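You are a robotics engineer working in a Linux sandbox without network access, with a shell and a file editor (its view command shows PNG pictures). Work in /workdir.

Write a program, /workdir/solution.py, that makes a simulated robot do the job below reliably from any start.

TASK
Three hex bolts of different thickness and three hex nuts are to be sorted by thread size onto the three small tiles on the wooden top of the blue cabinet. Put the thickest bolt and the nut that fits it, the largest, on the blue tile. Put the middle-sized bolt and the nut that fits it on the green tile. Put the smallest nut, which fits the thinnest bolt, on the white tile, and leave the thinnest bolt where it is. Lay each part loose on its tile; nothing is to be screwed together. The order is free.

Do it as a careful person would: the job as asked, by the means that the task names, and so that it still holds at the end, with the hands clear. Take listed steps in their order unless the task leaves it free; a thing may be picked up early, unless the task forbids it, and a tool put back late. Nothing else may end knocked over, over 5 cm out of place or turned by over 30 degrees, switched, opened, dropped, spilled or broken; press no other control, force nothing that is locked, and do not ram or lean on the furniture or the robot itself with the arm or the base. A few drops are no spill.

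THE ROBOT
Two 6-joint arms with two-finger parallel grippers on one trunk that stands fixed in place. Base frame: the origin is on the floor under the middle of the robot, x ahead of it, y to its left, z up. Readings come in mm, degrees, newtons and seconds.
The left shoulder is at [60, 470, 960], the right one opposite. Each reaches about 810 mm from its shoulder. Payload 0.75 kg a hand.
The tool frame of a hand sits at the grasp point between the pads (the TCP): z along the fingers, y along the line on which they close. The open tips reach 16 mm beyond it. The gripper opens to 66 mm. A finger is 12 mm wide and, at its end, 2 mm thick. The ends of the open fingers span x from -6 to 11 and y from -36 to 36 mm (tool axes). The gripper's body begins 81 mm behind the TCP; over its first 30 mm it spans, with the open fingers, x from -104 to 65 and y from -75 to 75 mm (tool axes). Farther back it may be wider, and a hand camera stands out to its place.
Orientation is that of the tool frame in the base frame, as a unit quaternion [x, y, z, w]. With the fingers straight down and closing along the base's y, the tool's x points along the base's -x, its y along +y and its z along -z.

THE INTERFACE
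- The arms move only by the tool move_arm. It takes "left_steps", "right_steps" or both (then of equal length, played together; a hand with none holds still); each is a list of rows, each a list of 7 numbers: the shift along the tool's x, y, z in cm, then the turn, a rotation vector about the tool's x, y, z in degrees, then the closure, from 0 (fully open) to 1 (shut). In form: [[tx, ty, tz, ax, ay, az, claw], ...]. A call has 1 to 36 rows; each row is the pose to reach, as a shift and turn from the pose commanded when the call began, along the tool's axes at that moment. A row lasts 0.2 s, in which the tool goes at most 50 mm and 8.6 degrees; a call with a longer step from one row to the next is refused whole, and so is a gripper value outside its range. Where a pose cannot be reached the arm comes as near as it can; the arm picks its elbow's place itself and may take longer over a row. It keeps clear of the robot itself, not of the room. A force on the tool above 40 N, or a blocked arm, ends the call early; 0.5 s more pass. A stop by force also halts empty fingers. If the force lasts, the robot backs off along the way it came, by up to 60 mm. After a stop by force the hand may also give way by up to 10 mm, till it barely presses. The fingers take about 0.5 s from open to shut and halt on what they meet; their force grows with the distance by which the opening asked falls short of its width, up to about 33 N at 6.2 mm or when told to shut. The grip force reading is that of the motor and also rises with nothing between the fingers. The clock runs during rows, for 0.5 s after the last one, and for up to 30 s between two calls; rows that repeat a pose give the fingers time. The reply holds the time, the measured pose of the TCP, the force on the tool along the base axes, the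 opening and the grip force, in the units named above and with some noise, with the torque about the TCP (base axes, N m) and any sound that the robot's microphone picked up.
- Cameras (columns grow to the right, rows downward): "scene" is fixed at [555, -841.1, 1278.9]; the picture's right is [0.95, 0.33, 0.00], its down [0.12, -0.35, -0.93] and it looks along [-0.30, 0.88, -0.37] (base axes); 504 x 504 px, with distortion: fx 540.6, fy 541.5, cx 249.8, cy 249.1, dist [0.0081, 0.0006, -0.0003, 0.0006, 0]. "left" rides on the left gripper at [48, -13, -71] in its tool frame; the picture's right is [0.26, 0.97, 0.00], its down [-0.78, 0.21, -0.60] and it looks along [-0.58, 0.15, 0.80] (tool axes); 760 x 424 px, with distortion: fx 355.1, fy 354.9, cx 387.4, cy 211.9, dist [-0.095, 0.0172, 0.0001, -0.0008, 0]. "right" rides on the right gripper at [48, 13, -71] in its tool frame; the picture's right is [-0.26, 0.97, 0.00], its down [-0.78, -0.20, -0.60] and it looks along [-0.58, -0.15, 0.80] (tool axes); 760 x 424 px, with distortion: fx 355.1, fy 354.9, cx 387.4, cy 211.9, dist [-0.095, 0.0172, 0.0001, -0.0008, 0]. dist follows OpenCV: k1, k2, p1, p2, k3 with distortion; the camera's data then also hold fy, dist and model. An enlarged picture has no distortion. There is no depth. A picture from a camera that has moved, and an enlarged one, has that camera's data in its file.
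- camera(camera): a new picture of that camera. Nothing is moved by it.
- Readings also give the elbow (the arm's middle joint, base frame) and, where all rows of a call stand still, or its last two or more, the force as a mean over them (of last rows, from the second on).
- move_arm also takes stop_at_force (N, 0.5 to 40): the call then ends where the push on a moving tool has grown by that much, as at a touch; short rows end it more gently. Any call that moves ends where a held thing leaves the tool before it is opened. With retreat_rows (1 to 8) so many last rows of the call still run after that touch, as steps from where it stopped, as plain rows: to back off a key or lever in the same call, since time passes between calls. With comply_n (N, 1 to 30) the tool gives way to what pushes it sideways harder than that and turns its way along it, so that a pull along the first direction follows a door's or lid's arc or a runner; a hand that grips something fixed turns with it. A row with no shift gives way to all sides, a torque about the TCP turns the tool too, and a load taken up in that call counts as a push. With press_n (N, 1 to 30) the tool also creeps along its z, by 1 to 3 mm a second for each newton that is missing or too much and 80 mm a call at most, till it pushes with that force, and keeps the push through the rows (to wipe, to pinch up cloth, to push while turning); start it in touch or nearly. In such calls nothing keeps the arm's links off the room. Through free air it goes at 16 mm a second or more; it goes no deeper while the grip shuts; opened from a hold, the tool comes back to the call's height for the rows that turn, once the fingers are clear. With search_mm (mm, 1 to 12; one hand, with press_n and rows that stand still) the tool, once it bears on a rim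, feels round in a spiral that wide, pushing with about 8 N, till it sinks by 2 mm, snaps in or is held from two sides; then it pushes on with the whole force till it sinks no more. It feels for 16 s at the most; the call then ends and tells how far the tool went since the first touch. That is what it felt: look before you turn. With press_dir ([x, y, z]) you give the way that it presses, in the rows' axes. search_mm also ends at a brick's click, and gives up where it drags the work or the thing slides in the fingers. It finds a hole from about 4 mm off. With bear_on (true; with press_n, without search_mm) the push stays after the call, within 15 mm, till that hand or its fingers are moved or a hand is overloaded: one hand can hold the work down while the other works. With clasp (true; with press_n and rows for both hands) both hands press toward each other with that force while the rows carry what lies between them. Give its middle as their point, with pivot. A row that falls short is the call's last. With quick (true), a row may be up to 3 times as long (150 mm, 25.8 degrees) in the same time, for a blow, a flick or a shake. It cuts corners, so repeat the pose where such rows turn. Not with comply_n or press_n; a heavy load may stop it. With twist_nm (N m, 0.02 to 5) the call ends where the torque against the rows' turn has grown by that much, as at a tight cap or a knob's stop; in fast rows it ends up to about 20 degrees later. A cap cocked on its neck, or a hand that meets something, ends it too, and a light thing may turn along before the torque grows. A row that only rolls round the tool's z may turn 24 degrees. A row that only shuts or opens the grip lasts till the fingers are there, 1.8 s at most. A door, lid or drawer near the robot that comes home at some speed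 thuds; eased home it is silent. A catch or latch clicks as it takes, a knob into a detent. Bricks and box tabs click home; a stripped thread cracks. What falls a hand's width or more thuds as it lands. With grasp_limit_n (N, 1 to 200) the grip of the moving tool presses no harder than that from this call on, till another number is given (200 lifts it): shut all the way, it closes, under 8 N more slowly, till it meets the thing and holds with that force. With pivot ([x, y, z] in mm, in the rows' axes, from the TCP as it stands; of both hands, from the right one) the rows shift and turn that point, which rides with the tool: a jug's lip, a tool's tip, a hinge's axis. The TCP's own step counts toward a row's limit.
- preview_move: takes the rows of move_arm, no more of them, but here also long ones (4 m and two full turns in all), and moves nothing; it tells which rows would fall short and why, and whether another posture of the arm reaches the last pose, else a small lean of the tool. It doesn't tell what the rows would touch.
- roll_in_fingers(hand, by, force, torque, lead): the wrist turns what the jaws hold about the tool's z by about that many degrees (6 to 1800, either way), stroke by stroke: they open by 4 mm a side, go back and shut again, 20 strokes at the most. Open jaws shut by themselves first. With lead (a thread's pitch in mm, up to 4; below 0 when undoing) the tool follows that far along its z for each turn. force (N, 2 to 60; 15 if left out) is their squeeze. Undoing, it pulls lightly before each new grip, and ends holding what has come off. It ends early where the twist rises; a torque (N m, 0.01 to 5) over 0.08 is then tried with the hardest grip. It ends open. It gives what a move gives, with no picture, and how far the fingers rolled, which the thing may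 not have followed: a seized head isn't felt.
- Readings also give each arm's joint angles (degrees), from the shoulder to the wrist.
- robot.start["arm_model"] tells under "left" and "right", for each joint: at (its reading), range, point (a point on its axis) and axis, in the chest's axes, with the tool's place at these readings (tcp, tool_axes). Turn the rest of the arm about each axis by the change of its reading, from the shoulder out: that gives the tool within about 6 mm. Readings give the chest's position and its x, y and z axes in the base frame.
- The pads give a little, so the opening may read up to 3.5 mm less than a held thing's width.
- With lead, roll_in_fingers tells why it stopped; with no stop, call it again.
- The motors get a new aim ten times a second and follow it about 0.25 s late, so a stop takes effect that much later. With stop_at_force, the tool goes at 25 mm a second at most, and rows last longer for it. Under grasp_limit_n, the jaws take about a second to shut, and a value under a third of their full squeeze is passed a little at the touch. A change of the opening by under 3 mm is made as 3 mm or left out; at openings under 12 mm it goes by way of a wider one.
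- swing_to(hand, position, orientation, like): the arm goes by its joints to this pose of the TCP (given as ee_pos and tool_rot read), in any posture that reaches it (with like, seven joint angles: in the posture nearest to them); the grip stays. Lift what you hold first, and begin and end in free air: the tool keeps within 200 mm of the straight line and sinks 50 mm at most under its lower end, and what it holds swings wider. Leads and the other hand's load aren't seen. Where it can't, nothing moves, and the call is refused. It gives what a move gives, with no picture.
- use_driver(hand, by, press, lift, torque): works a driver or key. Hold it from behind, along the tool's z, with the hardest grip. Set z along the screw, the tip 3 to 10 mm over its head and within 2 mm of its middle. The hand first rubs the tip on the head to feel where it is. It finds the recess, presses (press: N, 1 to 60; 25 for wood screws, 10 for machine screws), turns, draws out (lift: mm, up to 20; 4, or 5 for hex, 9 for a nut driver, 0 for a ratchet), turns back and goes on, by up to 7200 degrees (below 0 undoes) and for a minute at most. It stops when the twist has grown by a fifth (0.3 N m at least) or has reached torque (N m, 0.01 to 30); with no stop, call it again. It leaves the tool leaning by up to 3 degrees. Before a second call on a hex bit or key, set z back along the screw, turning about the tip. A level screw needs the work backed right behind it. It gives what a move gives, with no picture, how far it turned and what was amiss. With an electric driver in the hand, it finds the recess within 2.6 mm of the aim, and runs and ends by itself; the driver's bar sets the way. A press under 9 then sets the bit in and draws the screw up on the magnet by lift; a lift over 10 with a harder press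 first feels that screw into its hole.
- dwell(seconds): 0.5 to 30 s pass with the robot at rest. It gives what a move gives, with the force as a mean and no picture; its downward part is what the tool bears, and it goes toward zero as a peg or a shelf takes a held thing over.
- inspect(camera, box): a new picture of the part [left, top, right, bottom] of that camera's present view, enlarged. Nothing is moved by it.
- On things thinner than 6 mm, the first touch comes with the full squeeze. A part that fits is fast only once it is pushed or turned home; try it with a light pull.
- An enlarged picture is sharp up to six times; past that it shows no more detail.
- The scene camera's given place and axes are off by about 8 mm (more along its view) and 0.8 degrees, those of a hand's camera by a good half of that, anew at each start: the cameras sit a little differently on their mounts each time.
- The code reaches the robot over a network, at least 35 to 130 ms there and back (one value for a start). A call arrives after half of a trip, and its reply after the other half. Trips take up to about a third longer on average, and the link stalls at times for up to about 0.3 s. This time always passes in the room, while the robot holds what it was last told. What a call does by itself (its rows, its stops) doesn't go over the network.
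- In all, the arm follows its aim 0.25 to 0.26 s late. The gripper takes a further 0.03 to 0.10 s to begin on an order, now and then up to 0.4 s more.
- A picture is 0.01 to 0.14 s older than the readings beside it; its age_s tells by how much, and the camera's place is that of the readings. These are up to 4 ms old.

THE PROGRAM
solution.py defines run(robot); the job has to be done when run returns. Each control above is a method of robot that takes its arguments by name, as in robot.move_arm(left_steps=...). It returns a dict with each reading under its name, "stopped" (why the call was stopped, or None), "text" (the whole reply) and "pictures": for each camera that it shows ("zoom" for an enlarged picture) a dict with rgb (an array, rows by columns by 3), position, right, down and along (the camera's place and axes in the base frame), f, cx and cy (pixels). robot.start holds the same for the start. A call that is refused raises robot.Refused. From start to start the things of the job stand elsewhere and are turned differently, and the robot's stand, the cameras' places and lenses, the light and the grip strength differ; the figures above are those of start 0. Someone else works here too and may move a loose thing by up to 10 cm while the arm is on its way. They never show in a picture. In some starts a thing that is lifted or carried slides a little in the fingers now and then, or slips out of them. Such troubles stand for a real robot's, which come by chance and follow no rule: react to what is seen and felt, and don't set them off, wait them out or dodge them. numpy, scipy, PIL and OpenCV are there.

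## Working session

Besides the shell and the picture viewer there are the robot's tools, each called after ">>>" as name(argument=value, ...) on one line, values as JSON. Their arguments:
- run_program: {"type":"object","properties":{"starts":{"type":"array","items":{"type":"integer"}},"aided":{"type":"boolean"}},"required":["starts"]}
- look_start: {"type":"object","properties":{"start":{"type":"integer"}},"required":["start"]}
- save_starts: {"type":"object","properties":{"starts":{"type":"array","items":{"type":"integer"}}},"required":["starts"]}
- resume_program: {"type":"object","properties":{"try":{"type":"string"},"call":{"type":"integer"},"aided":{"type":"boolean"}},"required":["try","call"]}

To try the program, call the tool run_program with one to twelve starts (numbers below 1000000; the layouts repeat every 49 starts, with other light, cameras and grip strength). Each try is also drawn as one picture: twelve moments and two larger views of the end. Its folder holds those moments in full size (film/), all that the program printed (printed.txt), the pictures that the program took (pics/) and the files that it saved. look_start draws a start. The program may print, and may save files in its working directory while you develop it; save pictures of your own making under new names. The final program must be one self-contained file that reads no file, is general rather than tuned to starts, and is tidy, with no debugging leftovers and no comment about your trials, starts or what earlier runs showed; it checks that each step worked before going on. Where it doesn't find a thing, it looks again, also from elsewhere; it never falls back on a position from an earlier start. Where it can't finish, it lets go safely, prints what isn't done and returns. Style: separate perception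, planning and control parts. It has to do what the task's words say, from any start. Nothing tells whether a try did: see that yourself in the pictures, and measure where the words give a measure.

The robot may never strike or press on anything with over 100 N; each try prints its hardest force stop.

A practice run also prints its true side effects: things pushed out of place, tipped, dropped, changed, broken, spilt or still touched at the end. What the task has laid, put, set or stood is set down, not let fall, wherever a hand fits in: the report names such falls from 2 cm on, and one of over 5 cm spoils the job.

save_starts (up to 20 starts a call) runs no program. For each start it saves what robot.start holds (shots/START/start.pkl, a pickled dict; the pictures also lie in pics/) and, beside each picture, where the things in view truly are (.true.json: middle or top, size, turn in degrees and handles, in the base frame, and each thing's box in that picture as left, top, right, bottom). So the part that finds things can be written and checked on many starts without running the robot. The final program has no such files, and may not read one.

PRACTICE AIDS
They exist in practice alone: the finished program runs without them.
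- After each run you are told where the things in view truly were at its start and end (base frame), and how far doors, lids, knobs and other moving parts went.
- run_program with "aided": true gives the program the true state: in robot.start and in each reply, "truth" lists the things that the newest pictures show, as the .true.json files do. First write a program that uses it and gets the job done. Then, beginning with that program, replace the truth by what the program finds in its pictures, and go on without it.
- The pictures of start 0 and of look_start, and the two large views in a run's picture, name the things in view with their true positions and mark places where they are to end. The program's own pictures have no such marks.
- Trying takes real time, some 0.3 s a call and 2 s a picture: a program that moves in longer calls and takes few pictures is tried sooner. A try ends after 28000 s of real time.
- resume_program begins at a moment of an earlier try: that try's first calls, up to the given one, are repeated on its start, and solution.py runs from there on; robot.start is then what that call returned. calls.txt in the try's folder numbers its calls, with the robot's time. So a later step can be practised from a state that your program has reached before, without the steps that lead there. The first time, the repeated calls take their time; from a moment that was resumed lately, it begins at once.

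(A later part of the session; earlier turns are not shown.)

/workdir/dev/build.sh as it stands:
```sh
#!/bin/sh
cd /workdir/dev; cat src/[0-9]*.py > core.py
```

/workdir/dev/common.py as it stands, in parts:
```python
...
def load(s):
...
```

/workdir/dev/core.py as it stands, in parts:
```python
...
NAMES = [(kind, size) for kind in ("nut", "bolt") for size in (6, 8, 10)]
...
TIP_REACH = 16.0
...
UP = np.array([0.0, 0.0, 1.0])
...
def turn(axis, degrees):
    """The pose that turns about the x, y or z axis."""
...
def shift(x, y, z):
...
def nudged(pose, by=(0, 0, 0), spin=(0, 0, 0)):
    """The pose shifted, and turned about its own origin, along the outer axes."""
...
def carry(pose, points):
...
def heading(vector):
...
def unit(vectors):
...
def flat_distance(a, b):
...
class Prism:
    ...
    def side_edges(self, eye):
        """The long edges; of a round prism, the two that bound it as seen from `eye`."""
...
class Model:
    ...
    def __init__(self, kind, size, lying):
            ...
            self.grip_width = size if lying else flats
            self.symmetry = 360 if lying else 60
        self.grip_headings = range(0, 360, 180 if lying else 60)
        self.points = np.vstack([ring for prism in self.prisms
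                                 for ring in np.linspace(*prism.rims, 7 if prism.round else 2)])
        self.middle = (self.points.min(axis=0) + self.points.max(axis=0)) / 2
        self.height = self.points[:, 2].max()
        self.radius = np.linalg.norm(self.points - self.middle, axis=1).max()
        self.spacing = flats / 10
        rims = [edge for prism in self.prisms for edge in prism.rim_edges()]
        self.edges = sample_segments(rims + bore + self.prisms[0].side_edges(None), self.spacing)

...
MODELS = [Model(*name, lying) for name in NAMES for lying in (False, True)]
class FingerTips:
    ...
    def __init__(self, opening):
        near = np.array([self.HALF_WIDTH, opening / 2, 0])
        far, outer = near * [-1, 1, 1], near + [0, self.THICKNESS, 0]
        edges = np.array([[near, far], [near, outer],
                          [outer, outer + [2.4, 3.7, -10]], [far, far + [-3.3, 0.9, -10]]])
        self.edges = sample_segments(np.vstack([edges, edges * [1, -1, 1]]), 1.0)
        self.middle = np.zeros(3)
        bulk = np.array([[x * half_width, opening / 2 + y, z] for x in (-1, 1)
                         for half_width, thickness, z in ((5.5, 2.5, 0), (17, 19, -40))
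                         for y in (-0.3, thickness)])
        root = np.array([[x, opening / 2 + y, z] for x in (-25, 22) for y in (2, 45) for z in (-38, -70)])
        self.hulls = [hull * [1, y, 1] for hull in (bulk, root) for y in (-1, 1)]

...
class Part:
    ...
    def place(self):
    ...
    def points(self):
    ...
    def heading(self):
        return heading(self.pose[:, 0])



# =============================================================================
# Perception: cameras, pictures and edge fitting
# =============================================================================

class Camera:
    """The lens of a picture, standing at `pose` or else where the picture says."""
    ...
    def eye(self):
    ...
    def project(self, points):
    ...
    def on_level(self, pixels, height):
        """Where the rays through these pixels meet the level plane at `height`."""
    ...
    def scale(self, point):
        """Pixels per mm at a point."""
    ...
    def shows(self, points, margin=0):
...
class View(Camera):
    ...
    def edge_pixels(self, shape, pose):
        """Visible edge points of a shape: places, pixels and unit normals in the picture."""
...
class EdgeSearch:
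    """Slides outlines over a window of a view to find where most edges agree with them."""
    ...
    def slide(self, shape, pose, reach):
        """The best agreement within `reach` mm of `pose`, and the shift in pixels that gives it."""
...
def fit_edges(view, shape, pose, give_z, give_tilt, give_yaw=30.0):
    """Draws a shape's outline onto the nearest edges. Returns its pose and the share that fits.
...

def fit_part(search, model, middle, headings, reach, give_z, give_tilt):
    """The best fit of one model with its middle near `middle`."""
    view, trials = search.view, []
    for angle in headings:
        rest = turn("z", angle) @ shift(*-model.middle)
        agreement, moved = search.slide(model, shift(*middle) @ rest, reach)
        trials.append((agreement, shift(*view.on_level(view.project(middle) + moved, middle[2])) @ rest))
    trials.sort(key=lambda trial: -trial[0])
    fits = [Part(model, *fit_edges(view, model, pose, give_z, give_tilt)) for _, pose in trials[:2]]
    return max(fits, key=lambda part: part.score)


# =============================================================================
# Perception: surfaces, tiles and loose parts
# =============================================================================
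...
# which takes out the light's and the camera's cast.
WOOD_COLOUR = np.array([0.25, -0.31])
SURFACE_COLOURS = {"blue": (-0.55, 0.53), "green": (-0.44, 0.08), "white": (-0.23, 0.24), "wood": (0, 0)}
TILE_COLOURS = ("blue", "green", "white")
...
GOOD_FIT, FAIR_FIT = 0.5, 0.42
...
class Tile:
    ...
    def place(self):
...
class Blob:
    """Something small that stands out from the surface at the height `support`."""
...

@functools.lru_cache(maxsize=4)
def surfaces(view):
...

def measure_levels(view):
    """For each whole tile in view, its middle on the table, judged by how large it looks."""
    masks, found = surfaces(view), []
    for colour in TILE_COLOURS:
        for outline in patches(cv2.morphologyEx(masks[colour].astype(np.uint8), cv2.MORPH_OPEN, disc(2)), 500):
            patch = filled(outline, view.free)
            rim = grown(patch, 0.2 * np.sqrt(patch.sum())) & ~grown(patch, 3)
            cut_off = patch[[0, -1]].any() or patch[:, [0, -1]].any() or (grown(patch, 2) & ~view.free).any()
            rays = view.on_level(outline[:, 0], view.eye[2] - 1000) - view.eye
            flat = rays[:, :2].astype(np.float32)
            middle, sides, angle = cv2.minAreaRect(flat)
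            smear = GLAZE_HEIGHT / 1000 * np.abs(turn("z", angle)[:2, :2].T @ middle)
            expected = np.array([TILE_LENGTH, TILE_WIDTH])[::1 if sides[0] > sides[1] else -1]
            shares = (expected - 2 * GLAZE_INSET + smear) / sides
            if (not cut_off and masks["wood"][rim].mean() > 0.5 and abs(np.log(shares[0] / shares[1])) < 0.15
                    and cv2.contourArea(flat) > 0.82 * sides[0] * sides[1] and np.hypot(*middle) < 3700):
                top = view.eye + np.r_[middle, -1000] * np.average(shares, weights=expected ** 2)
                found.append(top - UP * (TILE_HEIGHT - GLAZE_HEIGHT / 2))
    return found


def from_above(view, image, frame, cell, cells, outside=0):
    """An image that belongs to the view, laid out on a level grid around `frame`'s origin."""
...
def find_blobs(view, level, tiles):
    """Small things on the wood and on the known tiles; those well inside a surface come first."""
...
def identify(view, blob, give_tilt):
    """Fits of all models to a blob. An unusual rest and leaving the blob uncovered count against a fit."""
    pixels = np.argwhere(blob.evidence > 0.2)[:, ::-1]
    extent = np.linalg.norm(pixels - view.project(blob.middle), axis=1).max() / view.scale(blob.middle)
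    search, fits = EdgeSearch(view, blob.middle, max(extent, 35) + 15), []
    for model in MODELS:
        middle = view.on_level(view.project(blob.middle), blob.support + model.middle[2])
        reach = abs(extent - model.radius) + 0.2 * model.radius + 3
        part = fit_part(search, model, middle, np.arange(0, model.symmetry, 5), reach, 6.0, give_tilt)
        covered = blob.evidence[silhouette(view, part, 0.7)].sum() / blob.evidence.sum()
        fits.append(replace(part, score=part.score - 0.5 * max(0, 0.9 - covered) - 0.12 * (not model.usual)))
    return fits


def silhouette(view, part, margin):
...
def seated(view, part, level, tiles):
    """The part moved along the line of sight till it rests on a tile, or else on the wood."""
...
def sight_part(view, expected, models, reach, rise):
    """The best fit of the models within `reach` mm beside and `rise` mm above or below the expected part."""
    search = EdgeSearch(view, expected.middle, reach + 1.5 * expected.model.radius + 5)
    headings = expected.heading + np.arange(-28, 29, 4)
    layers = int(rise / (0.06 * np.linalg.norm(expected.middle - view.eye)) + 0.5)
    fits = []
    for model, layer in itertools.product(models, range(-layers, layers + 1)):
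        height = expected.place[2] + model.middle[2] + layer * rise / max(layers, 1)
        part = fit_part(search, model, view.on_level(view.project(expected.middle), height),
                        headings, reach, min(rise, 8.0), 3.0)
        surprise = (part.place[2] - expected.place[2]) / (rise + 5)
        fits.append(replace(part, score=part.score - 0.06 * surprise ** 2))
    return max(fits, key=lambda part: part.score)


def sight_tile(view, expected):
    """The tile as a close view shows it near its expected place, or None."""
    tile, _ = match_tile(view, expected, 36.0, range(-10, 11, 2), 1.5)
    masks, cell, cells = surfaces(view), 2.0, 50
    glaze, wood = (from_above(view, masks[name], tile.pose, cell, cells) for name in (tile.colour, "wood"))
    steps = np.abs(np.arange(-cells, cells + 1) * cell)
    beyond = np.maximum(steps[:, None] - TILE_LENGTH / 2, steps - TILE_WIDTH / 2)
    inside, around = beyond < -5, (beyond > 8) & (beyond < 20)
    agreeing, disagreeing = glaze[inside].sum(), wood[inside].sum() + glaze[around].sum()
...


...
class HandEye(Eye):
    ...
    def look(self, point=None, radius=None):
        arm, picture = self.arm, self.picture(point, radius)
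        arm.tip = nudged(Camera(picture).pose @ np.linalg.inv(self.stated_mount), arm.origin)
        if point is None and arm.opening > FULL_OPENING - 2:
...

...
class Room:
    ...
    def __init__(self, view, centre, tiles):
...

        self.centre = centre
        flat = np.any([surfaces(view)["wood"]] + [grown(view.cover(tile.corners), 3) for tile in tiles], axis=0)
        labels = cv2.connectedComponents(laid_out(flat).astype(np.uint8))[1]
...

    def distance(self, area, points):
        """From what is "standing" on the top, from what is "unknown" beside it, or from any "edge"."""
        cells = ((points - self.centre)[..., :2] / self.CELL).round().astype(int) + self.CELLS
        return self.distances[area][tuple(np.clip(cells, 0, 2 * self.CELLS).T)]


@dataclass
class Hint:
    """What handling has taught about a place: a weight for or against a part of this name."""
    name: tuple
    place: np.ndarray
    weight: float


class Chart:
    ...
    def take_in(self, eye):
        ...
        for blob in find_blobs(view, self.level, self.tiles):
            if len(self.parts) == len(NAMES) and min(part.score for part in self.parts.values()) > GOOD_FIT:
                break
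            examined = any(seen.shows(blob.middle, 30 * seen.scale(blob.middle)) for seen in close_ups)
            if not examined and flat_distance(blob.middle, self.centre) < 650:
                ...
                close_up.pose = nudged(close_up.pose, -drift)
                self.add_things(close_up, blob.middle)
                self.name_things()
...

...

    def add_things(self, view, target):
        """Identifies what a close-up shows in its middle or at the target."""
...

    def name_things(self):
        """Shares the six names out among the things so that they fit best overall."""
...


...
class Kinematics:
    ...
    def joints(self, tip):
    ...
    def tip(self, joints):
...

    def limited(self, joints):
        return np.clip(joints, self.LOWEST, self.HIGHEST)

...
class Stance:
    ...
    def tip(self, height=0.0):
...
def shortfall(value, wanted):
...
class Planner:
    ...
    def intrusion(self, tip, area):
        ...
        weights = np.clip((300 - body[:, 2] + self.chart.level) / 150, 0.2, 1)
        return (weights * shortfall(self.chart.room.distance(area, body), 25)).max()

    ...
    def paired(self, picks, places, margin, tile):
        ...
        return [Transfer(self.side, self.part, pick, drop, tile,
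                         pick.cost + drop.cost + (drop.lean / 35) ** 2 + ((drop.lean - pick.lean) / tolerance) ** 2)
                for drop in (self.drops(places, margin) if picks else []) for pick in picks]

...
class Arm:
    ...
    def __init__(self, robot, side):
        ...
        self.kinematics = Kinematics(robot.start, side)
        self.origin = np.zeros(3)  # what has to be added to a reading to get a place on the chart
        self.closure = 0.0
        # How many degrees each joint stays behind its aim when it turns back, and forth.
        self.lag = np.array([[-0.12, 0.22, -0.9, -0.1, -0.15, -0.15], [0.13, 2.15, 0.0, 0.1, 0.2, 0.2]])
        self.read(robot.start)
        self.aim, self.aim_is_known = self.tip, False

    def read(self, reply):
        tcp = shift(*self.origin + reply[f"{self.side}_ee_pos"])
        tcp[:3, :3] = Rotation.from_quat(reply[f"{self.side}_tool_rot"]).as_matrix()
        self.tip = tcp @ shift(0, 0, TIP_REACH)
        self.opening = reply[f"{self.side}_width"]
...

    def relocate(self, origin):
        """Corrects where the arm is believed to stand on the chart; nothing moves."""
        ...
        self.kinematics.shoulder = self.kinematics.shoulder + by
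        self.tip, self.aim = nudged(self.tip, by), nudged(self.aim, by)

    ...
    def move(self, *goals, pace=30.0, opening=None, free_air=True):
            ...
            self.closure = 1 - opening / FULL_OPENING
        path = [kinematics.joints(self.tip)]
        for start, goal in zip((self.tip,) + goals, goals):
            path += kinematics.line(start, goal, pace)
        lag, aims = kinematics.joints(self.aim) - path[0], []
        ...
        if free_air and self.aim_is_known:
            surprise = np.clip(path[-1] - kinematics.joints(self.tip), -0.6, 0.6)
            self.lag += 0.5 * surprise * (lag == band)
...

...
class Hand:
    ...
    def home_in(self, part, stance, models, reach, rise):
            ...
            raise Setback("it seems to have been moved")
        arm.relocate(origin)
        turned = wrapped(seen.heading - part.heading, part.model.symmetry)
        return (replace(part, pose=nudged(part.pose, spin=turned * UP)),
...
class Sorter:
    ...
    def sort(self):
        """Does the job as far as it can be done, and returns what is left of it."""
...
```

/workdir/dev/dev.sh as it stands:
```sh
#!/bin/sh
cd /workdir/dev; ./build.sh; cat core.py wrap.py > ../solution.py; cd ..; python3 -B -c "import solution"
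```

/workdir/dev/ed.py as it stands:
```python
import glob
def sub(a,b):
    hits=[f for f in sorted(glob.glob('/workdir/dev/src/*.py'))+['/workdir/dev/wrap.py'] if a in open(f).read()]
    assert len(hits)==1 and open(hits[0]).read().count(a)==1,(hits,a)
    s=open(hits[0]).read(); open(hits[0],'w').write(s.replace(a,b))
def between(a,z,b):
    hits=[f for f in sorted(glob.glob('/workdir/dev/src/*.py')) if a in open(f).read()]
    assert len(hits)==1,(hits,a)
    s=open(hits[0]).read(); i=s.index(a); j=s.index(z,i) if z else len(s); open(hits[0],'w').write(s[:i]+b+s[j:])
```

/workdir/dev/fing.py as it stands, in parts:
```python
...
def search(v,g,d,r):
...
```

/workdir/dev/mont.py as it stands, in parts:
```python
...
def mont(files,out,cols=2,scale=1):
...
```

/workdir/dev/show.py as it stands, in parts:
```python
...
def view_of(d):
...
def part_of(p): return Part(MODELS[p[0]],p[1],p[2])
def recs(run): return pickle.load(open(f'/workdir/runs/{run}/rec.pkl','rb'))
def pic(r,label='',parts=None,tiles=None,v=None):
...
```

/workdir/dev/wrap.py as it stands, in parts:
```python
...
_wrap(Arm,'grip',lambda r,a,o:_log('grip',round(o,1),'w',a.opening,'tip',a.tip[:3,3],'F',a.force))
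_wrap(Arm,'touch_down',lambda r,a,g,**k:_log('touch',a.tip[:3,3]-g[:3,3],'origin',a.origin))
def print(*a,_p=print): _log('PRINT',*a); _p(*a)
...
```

View /workdir/dev/v/m.png

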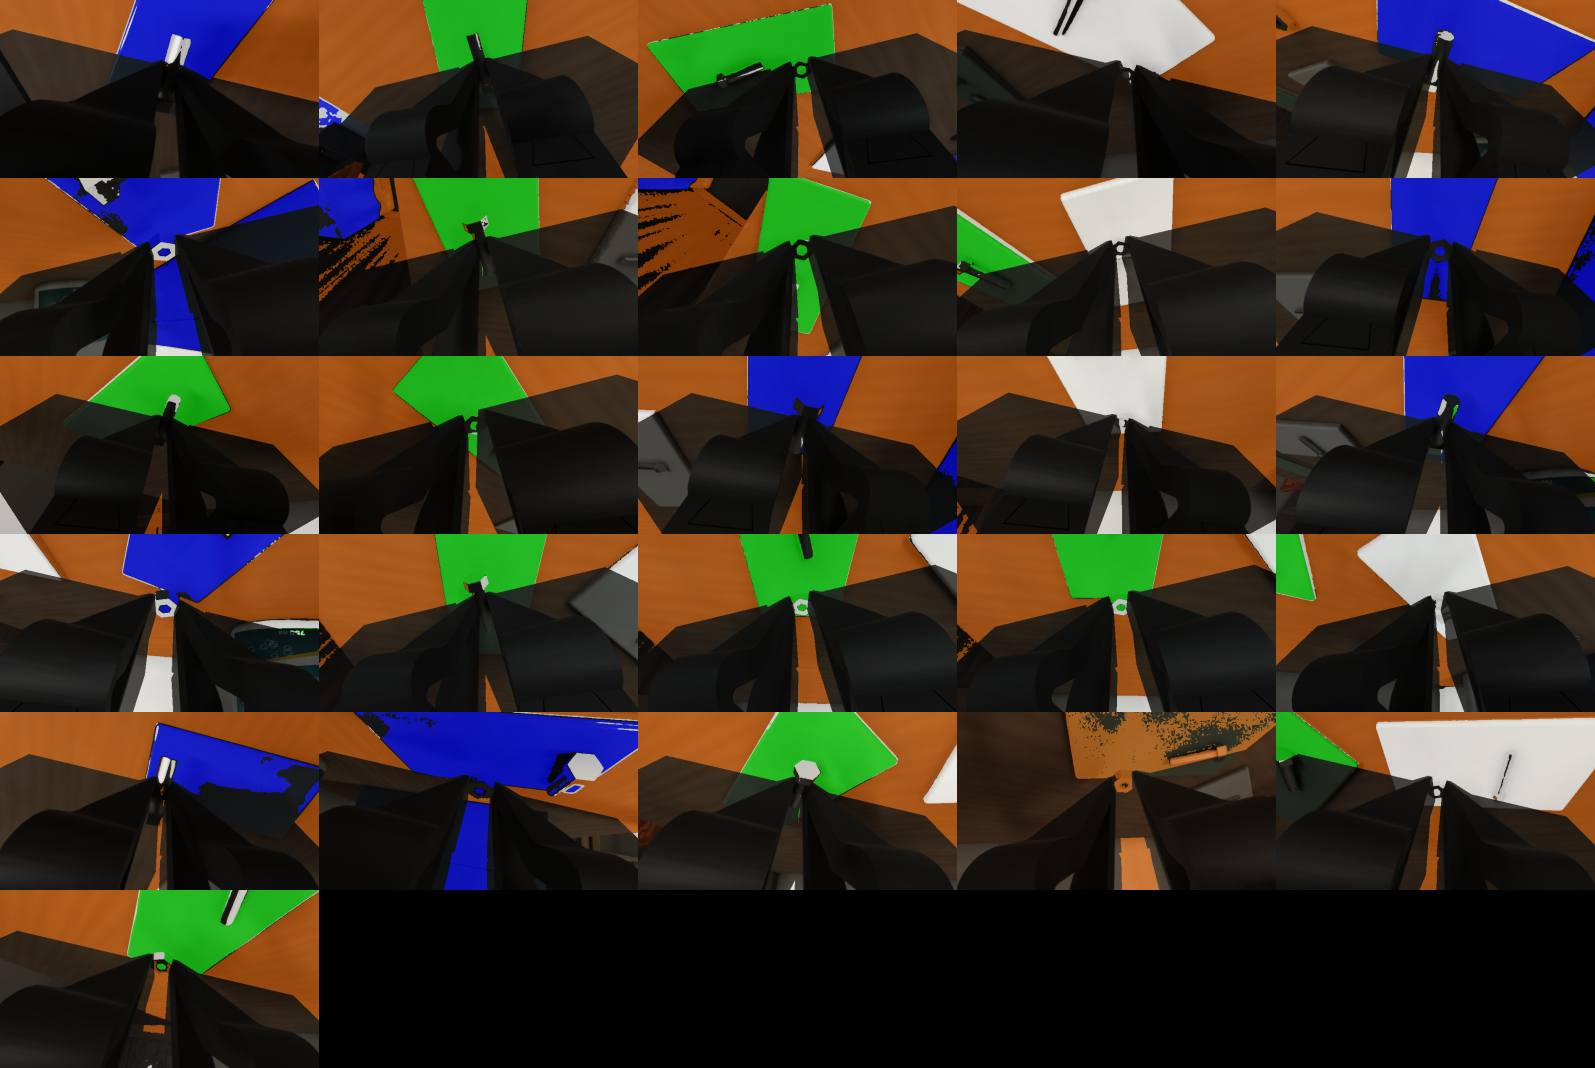

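```bash
cd /workdir/dev; python3 - <<'EOF'
from ed import *
sub('WOOD_COLOUR = np.array([0.25, -0.31])','WOOD_COLOUR = np.array([0.26, -0.33])')
sub('"blue": (-0.55, 0.53), "green": (-0.44, 0.08), "white": (-0.23, 0.24)','"blue": (-0.54, 0.53), "green": (-0.45, 0.10), "white": (-0.23, 0.25)')
between('@functools.lru_cache(maxsize=4)','def measure_levels','''def wood_colour(colours):
    """The wood's colour under the cast that best explains these colours as wood and tiles."""
    step = 0.02
    bins = np.arange(-1.2, 1.21, step)
    counts = np.histogram2d(*(colours - WOOD_COLOUR + step / 2).T, bins=[bins, bins])[0]
    density = np.sqrt(cv2.GaussianBlur(counts, (0, 0), 1.5))
    support = density + sum(np.roll(density, -np.round(np.array(offset) / step).astype(int), axis=(0, 1))
                            for offset in SURFACE_COLOURS.values())
    casts = np.stack(np.meshgrid(bins[:-1], bins[:-1], indexing="ij"), axis=-1).reshape(-1, 2)
    likelihood = np.exp(-(casts ** 2).sum(axis=1) / 0.2 ** 2 / 2)
    return WOOD_COLOUR + casts[(support.ravel() * likelihood).argmax()]


@functools.lru_cache(maxsize=4)
def surfaces(view):
    """For the wood and for each tile's colour, the pixels that show it."""
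    logs = np.log(cv2.GaussianBlur(view.rgb.astype(np.float32), (0, 0), 0.9) + 4)
    colour, light = logs[..., [0, 2]] - logs[..., 1:2], logs[..., 1]
    usable = view.free & (light > np.log(22))
    colour -= wood_colour(colour[usable][::7])
    distances = np.array([np.hypot(colour[..., 0] - red, colour[..., 1] - blue)
                          for red, blue in SURFACE_COLOURS.values()])
    nearest = np.where(usable & (distances.min(axis=0) < 0.25), distances.argmin(axis=0), -1)
    masks = {name: nearest == index for index, name in enumerate(SURFACE_COLOURS)}
    if masks["wood"].mean() > 0.01:
        masks["white"] &= light > np.median(light[masks["wood"]]) - 0.05
    return masks


''')
sub("for x in (-25, 22) for y in (2, 45)","for x in (-25, 14) for y in (2, 45)")
EOF
./build.sh; cat > t8.py <<'EOF'
from show import *
np.set_printoptions(precision=2)
def wc(v):
    logs=np.log(cv2.GaussianBlur(v.rgb.astype(np.float32),(0,0),.9)+4); c=logs[...,[0,2]]-logs[...,1:2]; return wood_colour(c[v.free&(logs[...,1]>np.log(22))][::7])
for s,cam,v,w in pickle.load(open('cols.pkl','rb')):
    if w is None or np.abs(wc(v)-w).max()>.04: print(s,cam,w,wc(v))
for run in ['005_start4','006_start0','006_start8','006_start14','006_start16']:
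    R=recs(run)[:130]; C=Counter((r['kind'],)+tuple(wc(view_of(r['view'])).round(1).tolist()) for r in R); print(run,dict(C))
ims=[]
for i in (34,35,57,73,186):
    r=R[i]; v=view_of(r['view'])
    im=from_above(v,v.rgb[:,:,::-1]*(.4+.6*v.free[...,None]),r['exp'],.7,200).astype(np.uint8)
    for p,col in [(r['exp'],(0,255,255))]+[(p,(255,0,255)) for p in r['tiles'].values()]:
        cv2.polylines(im,[(carry(np.linalg.inv(r['exp']),Tile('',p).corners)[:,1::-1]/.7+200).round().astype(np.int32)],True,col,1)
    ims.append(im)
mont(ims,'v/m.png',5,.9)
EOF
python3 t8.py; grep -A14 "tile 34" ../runs/006_start16/trace.txt | cut -c1-150
```

```text
7 right None [ 0.24 -0.27]
8 right None [ 0.26 -0.19]
16 right None [ 0.20 -0.23]
005_start4 {('full', 0.2, -0.2): 6, ('zoom', 0.2, -0.2): 55, ('zoom', 0.2, -0.3): 30, ('zoom', 0.3, -0.3): 13, ('part', 0.3, -0.3): 12, ('tile', 0.3, -0.3): 2, ('part', 0.2, -0.3): 10, ('tile', 0.2, -0.3): 2}
006_start0 {('full', 0.3, -0.4): 6, ('zoom', 0.3, -0.3): 9, ('zoom', 0.3, -0.4): 22, ('part', 0.3, -0.4): 20, ('tile', 0.3, -0.4): 6}
006_start8 {('full', 0.3, -0.3): 12, ('zoom', 0.3, -0.3): 43, ('zoom', 0.3, -0.4): 28, ('part', 0.3, -0.3): 27, ('zoom', 0.3, -0.2): 3, ('tile', 0.3, -0.3): 4, ('zoom', 0.1, -0.1): 1, ('part', 0.3, -0.4): 7, ('tile', 0.3, -0.4): 1, ('part', 0.2, -0.3): 3, ('tile', 0.2, -0.3): 1}
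006_start14 {('full', 0.2, -0.3): 6, ('zoom', 0.2, -0.3): 36, ('part', 0.2, -0.3): 19, ('tile', 0.2, -0.3): 8, ('part', 0.3, -0.3): 1}
006_start16 {('full', 0.3, -0.4): 1, ('zoom', 0.3, -0.3): 40, ('zoom', 0.3, -0.4): 45, ('part', 0.3, -0.3): 16, ('tile', 0.2, -0.3): 2, ('full', 0.3, -0.3): 10, ('tile', 0.3, -0.3): 4, ('zoom', 0.4, -0.2): 2, ('part', 0.4, -0.4): 8, ('tile', 0.4, -0.4): 2}
 84  112.3 tile 34 blue (array([17.1, 26.1,  0.0]), -2)
 85  114.1    TRUTH size ten hex nut [500.0, 375.0, 917.0] -> [518.0, 401.0, 921.0] -69.0
 85  114.1       mv l [505.1 419.3 947.1] err [-0.3 -0.7 -1.4] F [-15.3   5.9  -0.1] w 17.6
 86  114.1 tile 35 blue (array([-2.7, -4.7,  0.0]), 2)
 87  115.8    TRUTH size ten hex nut [518.0, 401.0, 921.0] -> [515.0, 398.0, 902.0] -69.0
 87  115.8       mv l [502.4 415.0 927.1] err [ 0.3  1.2 -0.3] F [ 2.5 -1.2  5.8] w 17.6
 88  117.0       mv l [502.4 415.0 925.1] err [0.5 1.2 1.6] F [-10.3   5.0   5.7] w 17.6
 89  118.2       mv l [502.4 415.0 923.1] err [0.8 1.2 2.9] F [ 3.9 -1.7  9.7] w 17.6
 90  119.4       mv l [502.4 415.0 921.1] err [0.8 1.4 4.7] F [ 3.6 -1.9 11.2] w 17.6
 91  120.6       mv l [503.2 416.4 925.8] err [ 0.0  0.1 -0.2] F [-2.3  1.1  6.0] w 17.6
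 91  120.6 touch [0.8 1.5 8.5] origin [-17.2  15.4  18.6]
 92  122.2    TRUTH size ten hex bolt [445.0, 374.0, 904.0] -> [442.0, 375.0, 904.0] -86.0
 92  122.2    TRUTH size ten hex nut [516.0, 399.0, 901.0] -> [513.0, 400.0, 900.0] -70.0
 92  122.2 grip 30.0 w 30.0 tip [503.4 416.4 925.6] F [ 3.1 -1.3  6.9]
 93  123.8       mv l [503.4 416.4 950.6] err [-0.1 -1.9 -1.6] F [-0.4  0.5 -8.4] w 30.4Traceback (most recent call last):
  File "/workdir/dev/t8.py", line 11, in <module>
    r=R[i]; v=view_of(r['view'])
      ~^^^
IndexError: list index out of range
```

View /workdir/dev/v/m.png

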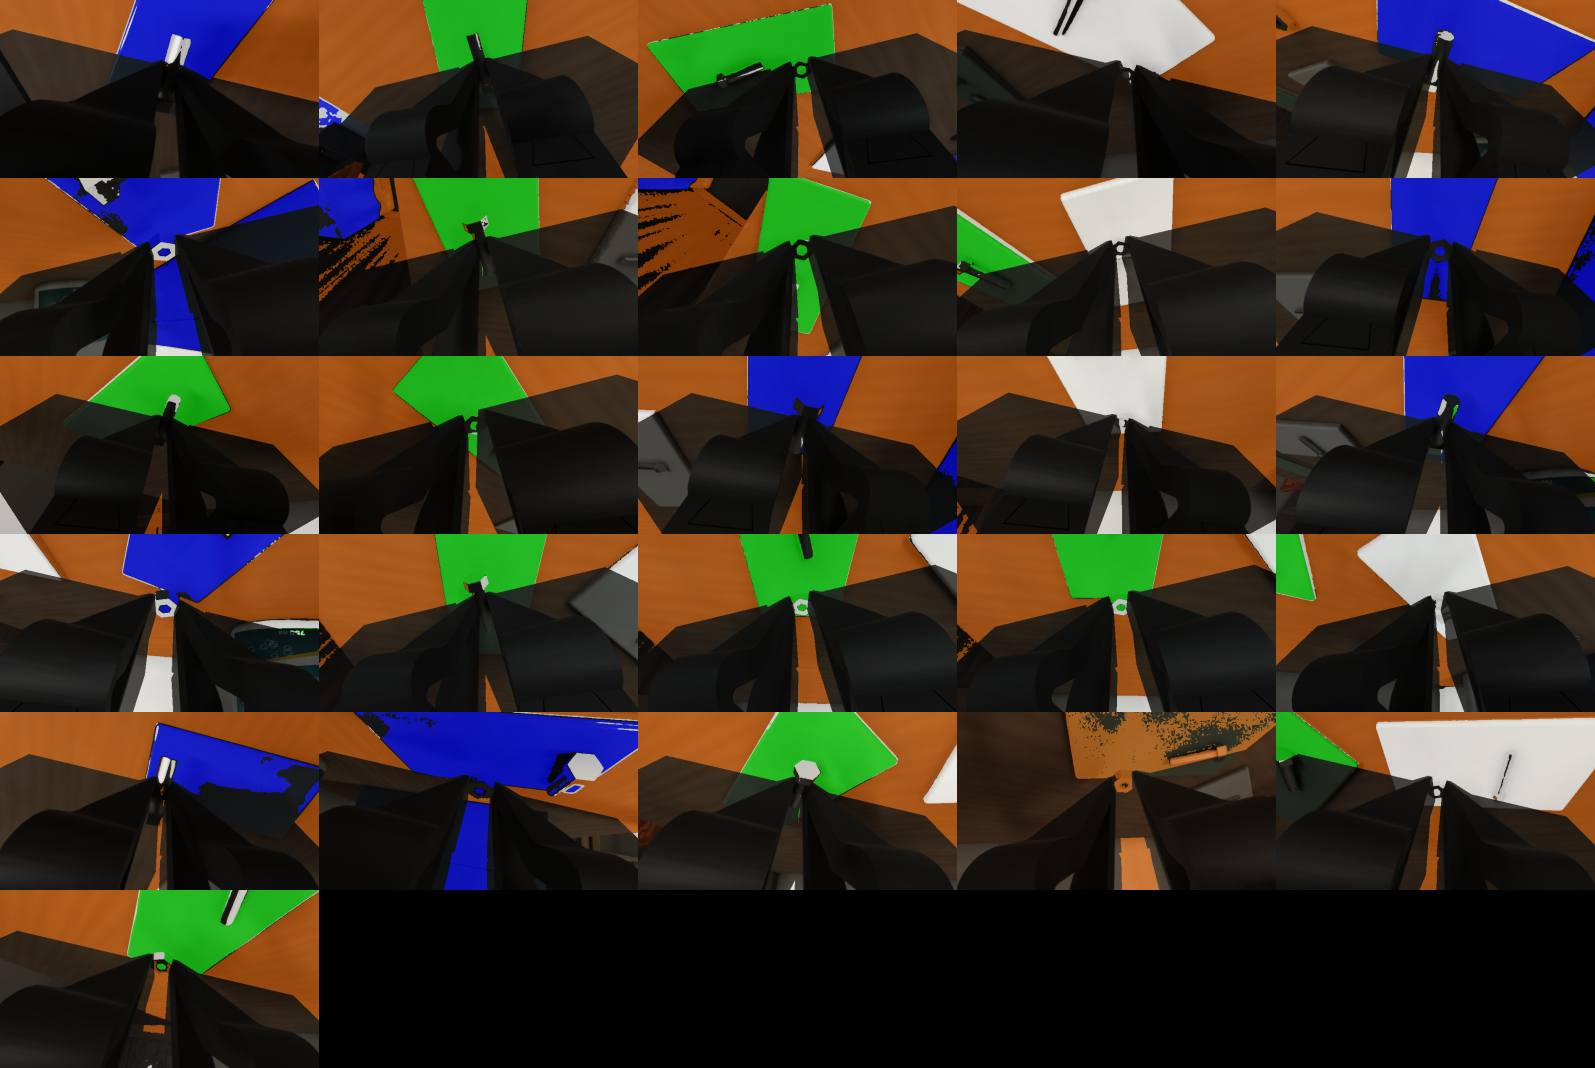

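```bash
cd /workdir/dev; python3 - <<'EOF'
from ed import *
between('def fit_part(',None,'''def fit_part(search, model, middle, headings, reach, give_z, give_tilt):
    """The best fit of one model with its middle near `middle`."""
    view, trials = search.view, []
    for angle in headings:
        rest = turn("z", angle) @ shift(*-model.middle)
        agreement, moved = search.slide(model, shift(*middle) @ rest, reach)
        trials.append((agreement, shift(*view.on_level(view.project(middle) + moved, middle[2])) @ rest))
    trials.sort(key=lambda trial: -trial[0])
    fits = [Part(model, *fit_edges(view, model, pose, give_z, give_tilt))
            for _, pose in trials[:2 + len(trials) // 30]]
    return max(fits, key=lambda part: part.score)


''')
sub("        self.spacing = flats / 10\n","        self.heading_step = min(6, round(75 / self.radius))\n")
sub("self.prisms[0].side_edges(None), self.spacing)","self.prisms[0].side_edges(None), flats / 10)")
sub("""        part = fit_part(search, model, middle, np.arange(0, model.symmetry, 5), reach, 6.0, give_tilt)
""","""        headings = np.arange(0, model.symmetry, model.heading_step)
        part = fit_part(search, model, middle, headings, reach, 6.0, give_tilt)
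""")
between('    headings = expected.heading + np.arange(-28, 29, 4)','def sight_tile','''    distance, fits = np.linalg.norm(expected.middle - view.eye), []
    for model in models:
        headings = expected.heading + np.arange(-24, 25, model.heading_step)
        layers = round(rise / distance * max(model.radius, 14) / 0.9)
        for lift in np.arange(-layers, layers + 1) * rise / max(layers, 1):
            middle = view.on_level(view.project(expected.middle), expected.place[2] + model.middle[2] + lift)
            part = fit_part(search, model, middle, headings, reach, min(rise, 8.0), 3.0)
            surprise = (part.place[2] - expected.place[2]) / (rise + 5)
            fits.append(replace(part, score=part.score - 0.06 * surprise ** 2))
    return max(fits, key=lambda part: part.score)


''')
# visual hull
sub('''        self.centre = centre
        flat =''','''        self.centre, self.eye = centre, view.eye
        flat =''')
sub('''        return self.distances[area][tuple(np.clip(cells, 0, 2 * self.CELLS).T)]
''','''        return self.distances[area][tuple(np.clip(cells, 0, 2 * self.CELLS).T)]

    def clearance(self, area, points):
        """A point in the air is clear if nothing stands under it, or if the top is seen through it."""
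        rays = unit(points - self.eye)
        steepness = np.maximum(-rays[:, 2], 0.01)
        behind = points + rays * ((points[:, 2] - self.centre[2]) / steepness)[:, None]
        return np.maximum(self.distance(area, points), np.minimum(self.distance(area, behind), 0)
                          + np.maximum(self.distance(area, behind), 0) * steepness)
''')
sub("shortfall(self.chart.room.distance(area, body), 25)","shortfall(self.chart.room.clearance(area, body), 25)")
sub("(drop.lean / 35) ** 2","(drop.lean / 28) ** 2")
# things
between('    def add_things(self','    def name_things','''    def add_things(self, view, target, give_tilt):
        """Identifies what a close-up shows in its middle or at the target."""
        blobs = sorted(find_blobs(view, self.level, self.tiles), key=lambda blob: -blob.evidence.sum())
        while blobs:
            taken = np.any([~view.free] + [silhouette(view, fits[0], 1.5) for fits in self.things], axis=0)
            whole = blobs.pop(0)
            blob = Blob(view, whole.evidence * ~taken, whole.support)
            central = view.shows(blob.middle, 22 * view.scale(blob.middle))
            if blob.area < 15 or not (central or flat_distance(blob.middle, target) < 30):
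                continue
            fits = [seated(view, part, self.level, self.tiles) for part in identify(view, blob, give_tilt)
                    if part.score > 0 and taken[silhouette(view, part, 0)].mean() < 0.6]
            fits.sort(key=lambda part: -part.score)
            if fits and fits[0].score > FAIR_FIT:
                self.things = [old for old in self.things if not fits[0].contains(old[0].middle)] + [fits]
                blobs.append(blob)
            elif blob.area > 0.8 * whole.area:
                self.specks.append(blob.middle)

''')
sub("self.add_things(close_up, blob.middle)","self.add_things(close_up, blob.middle, eye.TILT_ERROR)")
sub('''        return heading(self.pose[:, 0])

''','''        return heading(self.pose[:, 0])

    def contains(self, point):
        local = carry(np.linalg.inv(self.pose), point)
        return any((prism.normals @ local < prism.offsets + 2).all() for prism in self.model.prisms)

''')
sub('''            if len(self.parts) == len(NAMES) and min(part.score for part in self.parts.values()) > GOOD_FIT:
                break
''','''            if sum(part.score > GOOD_FIT and part.model.usual for part in self.parts.values()) == len(NAMES):
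                break
''')
# tilt
sub('''    def limited(self, joints):''','''    def tilted(self, tip, spin):
        """The pose with the hand turned about the wrist."""
        return nudged(tip @ shift(0, 0, -self.hand), spin=spin) @ shift(0, 0, self.hand)

    def limited(self, joints):''')
sub('''        self.origin = np.zeros(3)  # what has to be added to a reading to get a place on the chart
''','''        self.origin = np.zeros(3)  # what has to be added to a reading to get a place on the chart
        self.tilt = np.zeros(3)  # how the hand is turned from what the motors tell
''')
sub("self.aim, self.aim_is_known = self.tip, False\n\n    def read","self.aim, self.aim_is_known = self.reading, False\n\n    @property\n    def tip(self):\n        return self.kinematics.tilted(self.reading, self.tilt)\n\n    def read")
sub("self.tip = tcp @ shift(0, 0, TIP_REACH)","self.reading = tcp @ shift(0, 0, TIP_REACH)")
sub("self.tip, self.aim = nudged(self.tip, by), nudged(self.aim, by)","self.reading, self.aim = nudged(self.reading, by), nudged(self.aim, by)")
sub('''        path = [kinematics.joints(self.tip)]
        for start, goal in zip((self.tip,) + goals, goals):
''','''        stations = [self.reading] + [kinematics.tilted(goal, -self.tilt) for goal in goals]
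        path = [kinematics.joints(self.reading)]
        for start, goal in zip(stations, stations[1:]):
''')
sub("path[-1] - kinematics.joints(self.tip)","path[-1] - kinematics.joints(self.reading)")
sub("                self.aim, self.aim_is_known = self.tip, False","                self.aim, self.aim_is_known = self.reading, False")
sub("arm.tip = nudged(Camera(picture)","arm.reading = nudged(Camera(picture)")
sub('''        arm.relocate(origin)
        turned''','''        in_hand = carry(np.linalg.inv(arm.tip), seen.place)
        if part.model.usual:
            arm.tilt = np.clip(arm.tilt + 0.4 * np.degrees(np.cross(seen.pose[:3, 2], UP)), -6, 6)
        arm.relocate(arm.origin + part.place - carry(arm.tip, in_hand))
        turned''')
sub("'origin',a.origin))","'origin',a.origin,'tilt',a.tilt[:2]))")
EOF
./dev.sh; cat > t9.py <<'EOF'
from show import *
ims=[];S=[];t0=time.time()
for run in sys.argv[1:]:
    for i,r in enumerate(recs(run)):
        if r['kind']!='part' or MODELS[r['exp'][0]].kind!='bolt': continue
        v=view_of(r['view']); e=part_of(r['exp']); o=part_of(r['res'][0])
        p=sight_part(v,e,[MODELS[k] for k in r['models']],r['reach'],r['rise']); S.append((o.score,p.score))
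        if np.linalg.norm(p.place-o.place)>2 or p.score<.55 or p.model is not o.model: print(run,i,f'{o.score:.2f} {p.score:.2f}',o.place-e.place,p.place-e.place); ims.append(pic(r,f'{run[9:]}:{i}',[p],v=v))
print(np.mean(S,0).tolist(),(time.time()-t0)/len(S)); mont(ims[:12],'v/m.png',3,.7)
EOF
python3 t9.py 005_start4 006_start{0,8,14,16}; grep -E "zoom 4[0-6]" ../runs/006_start8/trace.txt
```

```text
005_start4 20 0.69 0.75 [-12.5  10.4   2.8] [-13.4   9.2   0.3]
005_start4 69 0.70 0.74 [-0.1  0.1  0.0] [-1.5 -0.8  2.2]
005_start4 70 0.72 0.74 [-0.1 -0.0  0.2] [-1.4 -0.9  2.2]
005_start4 71 0.69 0.73 [ 0.1  0.2 -0.3] [-1.3 -0.8  1.8]
006_start8 6 0.36 0.36 [  1.4  18.2   9.0] [  1.4  18.2   9.0]
[0.7079039349653391, 0.7144513335127626] 0.43219159370244936
102  148.7   zoom 40 [264.0 265.0 912.0] [[('b10', 0.71), ('b8', 0.44)]]
103  148.7   zoom 41 [ 501.0 -352.0  912.0] []
104  148.7   zoom 42 [311.0  34.0 912.0] []
105  148.7   zoom 43 [ 505.0 -433.0  912.0] []
106  148.7   zoom 44 [710.0 506.0 912.0] [[('b10', 0.44), ('n10', 0.32)]]
107  148.7   zoom 45 [741.0 340.0 912.0] []
108  148.7   zoom 46 [515.0 165.0 920.0] [[('b6', 0.51), ('b8', 0.41)]]
```

```bash
cd /workdir/dev; grep -E "zoom 3[789]|fingers" ../runs/006_start8/trace.txt | head; cat > t10.py <<'EOF'
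from show import *
R=recs('006_start8'); r=R[6]; v=view_of(r['view']); e=part_of(r['exp']); m=e.model
S=EdgeSearch(v,e.middle,90); print(S.scale,S.cell)
for lift in range(-28,29,7):
    mid=v.on_level(v.project(e.middle),e.middle[2]+lift); T=[]
    for a in e.heading+np.arange(-24,25,3):
        rest=turn('z',a)@shift(*-m.middle); ag,mv=S.slide(m,shift(*mid)@rest,50); T.append((ag,a-e.heading,mv))
    print(lift,[(round(float(t[0]),2),round(t[1]),t[2].tolist()) for t in sorted(T,key=lambda t:-t[0])[:3]])
p=Part(m,*fit_edges(v,m,nudged(e.pose,[3,6,-20]),8,3)); print(p.score,p.place-e.place,S.slide(m,p.pose,1))
mont([pic(r,'',[e]),pic(r,'',[p]),pic(R[71]),pic(R[38]),pic(R[42]),pic(R[44])],'v/m.png',3,.8)
EOF
python3 t10.py
```

```text
 17   27.1 fingers 0.78 [-1.8  0.7  8.5]
 30   54.0 fingers 0.99 [-1.8  0.6  8.3]
 73  114.9 fingers 0.99 [-1.8  0.6  8.4]
100  148.7   zoom 38 [407.0 339.0 920.0] [[('n10', 0.74), ('n8', 0.28)]]
101  148.7   zoom 39 [401.0 -12.0 920.0] [[('b8', 0.72), ('b6', 0.51)], [('n8', 0.85), ('b8*', 0.43)], [('n6*', 0.51)]]
110  168.7 fingers 0.98 [ 6.2 -2.3  0.3]
142  216.5 fingers 0.98 [-1.8  0.7  8.4]
170  258.0 fingers 0.76 [-1.8  0.8  8.5]
203  308.4 fingers 0.98 [-1.8  0.7  8.4]
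216  322.2 PRINT M6 nut: the fingers hold something 0.0 mm wide; looking again.
2.4814893285832134 1
-28 [(0.48, 0, [3, -44]), (0.45, -3, [1, -45]), (0.45, 3, [3, -45])]
-21 [(0.54, 0, [2, -43]), (0.48, -3, [1, -44]), (0.47, 3, [4, -43])]
-14 [(0.53, 0, [1, -42]), (0.48, 3, [4, -42]), (0.48, -3, [0, -43])]
-7 [(0.51, 0, [1, -41]), (0.47, 3, [5, -41]), (0.44, -3, [-1, -41])]
0 [(0.46, 0, [1, -40]), (0.45, -3, [1, -39]), (0.43, 3, [4, -39])]
7 [(0.4, 0, [4, -37]), (0.39, -3, [1, -37]), (0.37, 3, [6, -37])]
14 [(0.38, 0, [4, -34]), (0.35, -3, [1, -34]), (0.33, 3, [6, -35])]
21 [(0.34, -3, [1, -31]), (0.33, 0, [4, -31]), (0.3, -6, [0, -33])]
28 [(0.31, 0, [4, -28]), (0.3, -3, [1, -28]), (0.26, 3, [3, -25])]
0.32856305720071943 [  3.1   1.7 -30.7] (np.float32(0.29529816), array([-1, -3]))
```

View /workdir/dev/v/m.png

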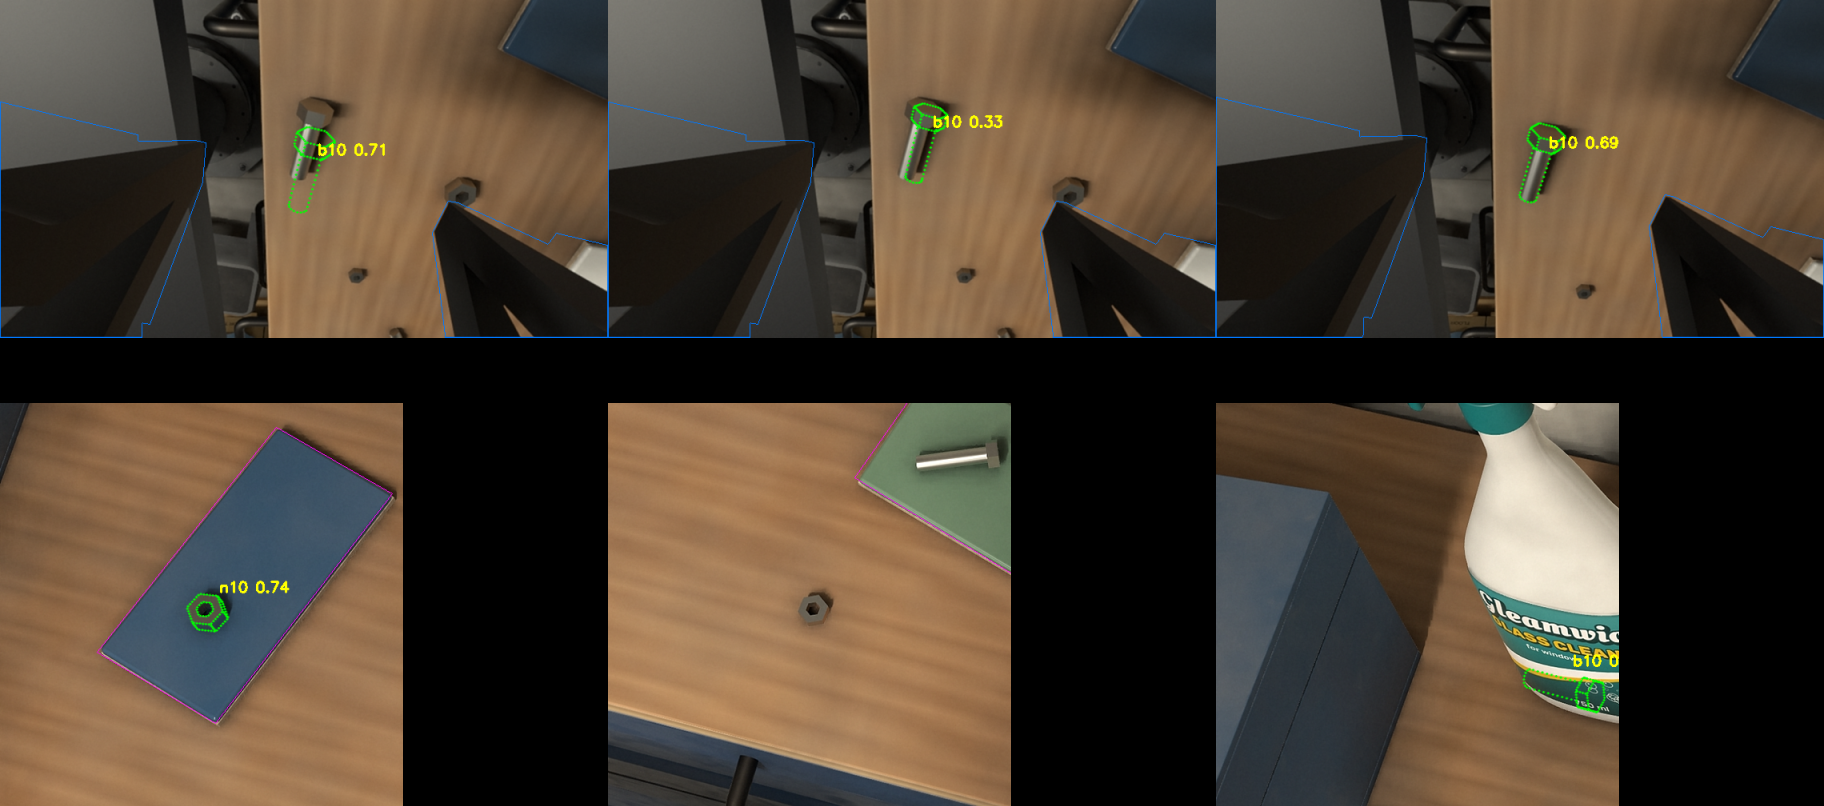

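```bash
cd /workdir/dev; cat > t10.py <<'EOF'
from show import *
R=recs('006_start8'); r=R[6]; v=view_of(r['view']); e=part_of(r['exp']); m=e.model
S=EdgeSearch(v,e.middle,90); ims=[]
def big(v,p):
    c=v.project(p.middle).astype(int); im=cv2.resize(v.rgb[c[1]-70:c[1]+70,c[0]-45:c[0]+45,::-1],None,fx=4,fy=4,interpolation=cv2.INTER_CUBIC)
    for u in v.edge_pixels(p.model,p.pose)[1]: cv2.circle(im,tuple(((u-c+[45.5,70.5])*4).astype(int).tolist()),1,(0,255,0),-1)
    return im
for lift in (-21,-14):
    mid=v.on_level(v.project(e.middle),e.middle[2]+lift)
    rest=turn('z',e.heading)@shift(*-m.middle); ag,mv=S.slide(m,shift(*mid)@rest,50)
    p0=Part(m,shift(*v.on_level(v.project(mid)+mv,mid[2]))@rest,ag); print(S.slide(m,p0.pose,2))
    p=Part(m,*fit_edges(v,m,p0.pose,8,3)); print(p.score,p.place-e.place,np.degrees(p.pose[:2,2])); ims+=[big(v,p0),big(v,p)]
mont(ims,'v/m.png',4,1)
EOF
python3 t10.py
```

```text
(np.float32(0.55693144), array([-1,  4]))
0.310432158454931 [ -0.7   8.1 -23.9] [ 1.8  0.3]
(np.float32(0.44851288), array([ 0,  4]))
0.35683049147043555 [ -0.9   9.2 -19.5] [ 2.3  1.8]
```

View /workdir/dev/v/m.png

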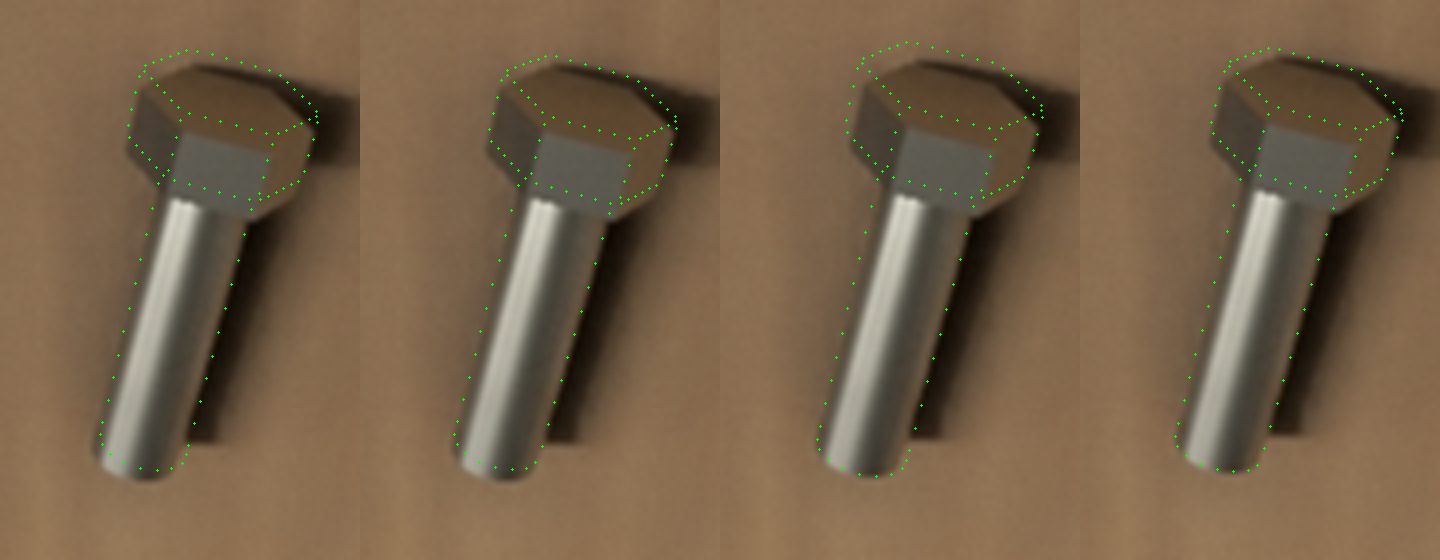

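```bash
cd /workdir/dev; python3 - <<'EOF'
from ed import *
between('def fit_part(',None,'''def fit_part(search, model, middle, headings, reach, give_z, give_tilt):
    """The best fit of one model with its middle near `middle`."""
    def slid(start, angle, reach):
        rest = turn("z", angle) @ shift(*-model.middle)
        agreement, moved = search.slide(model, shift(*start) @ rest, reach)
        return Part(model, shift(*view.on_level(view.project(start) + moved, start[2])) @ rest, agreement)

    view = search.view
    trials = sorted((slid(middle, angle, reach) for angle in headings), key=lambda part: -part.score)
    # A long slide changes the perspective, so the best trials are slid once more.
    starts = [slid(part.middle, part.heading, 3.0) for part in trials[:2 + len(trials) // 30]]
    fits = [Part(model, *fit_edges(view, model, part.pose, give_z, give_tilt)) for part in starts]
    return max(fits, key=lambda part: part.score)


''')
sub("taken[silhouette(view, part, 0)].mean() < 0.6]","taken[silhouette(view, part, 0)].mean() < 0.2 + 0.4 * part.model.usual]")
EOF
./dev.sh; python3 t9.py 006_start{8,14,16}
```

```text
006_start8 6 0.36 0.68 [  1.4  18.2   9.0] [ -1.0   7.2 -23.0]
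006_start16 7 0.63 0.64 [ 17.6 -13.2 -23.5] [ 16.8 -10.5 -17.2]
[0.722359062112417, 0.7374994068220979] 0.4334745025634766
```

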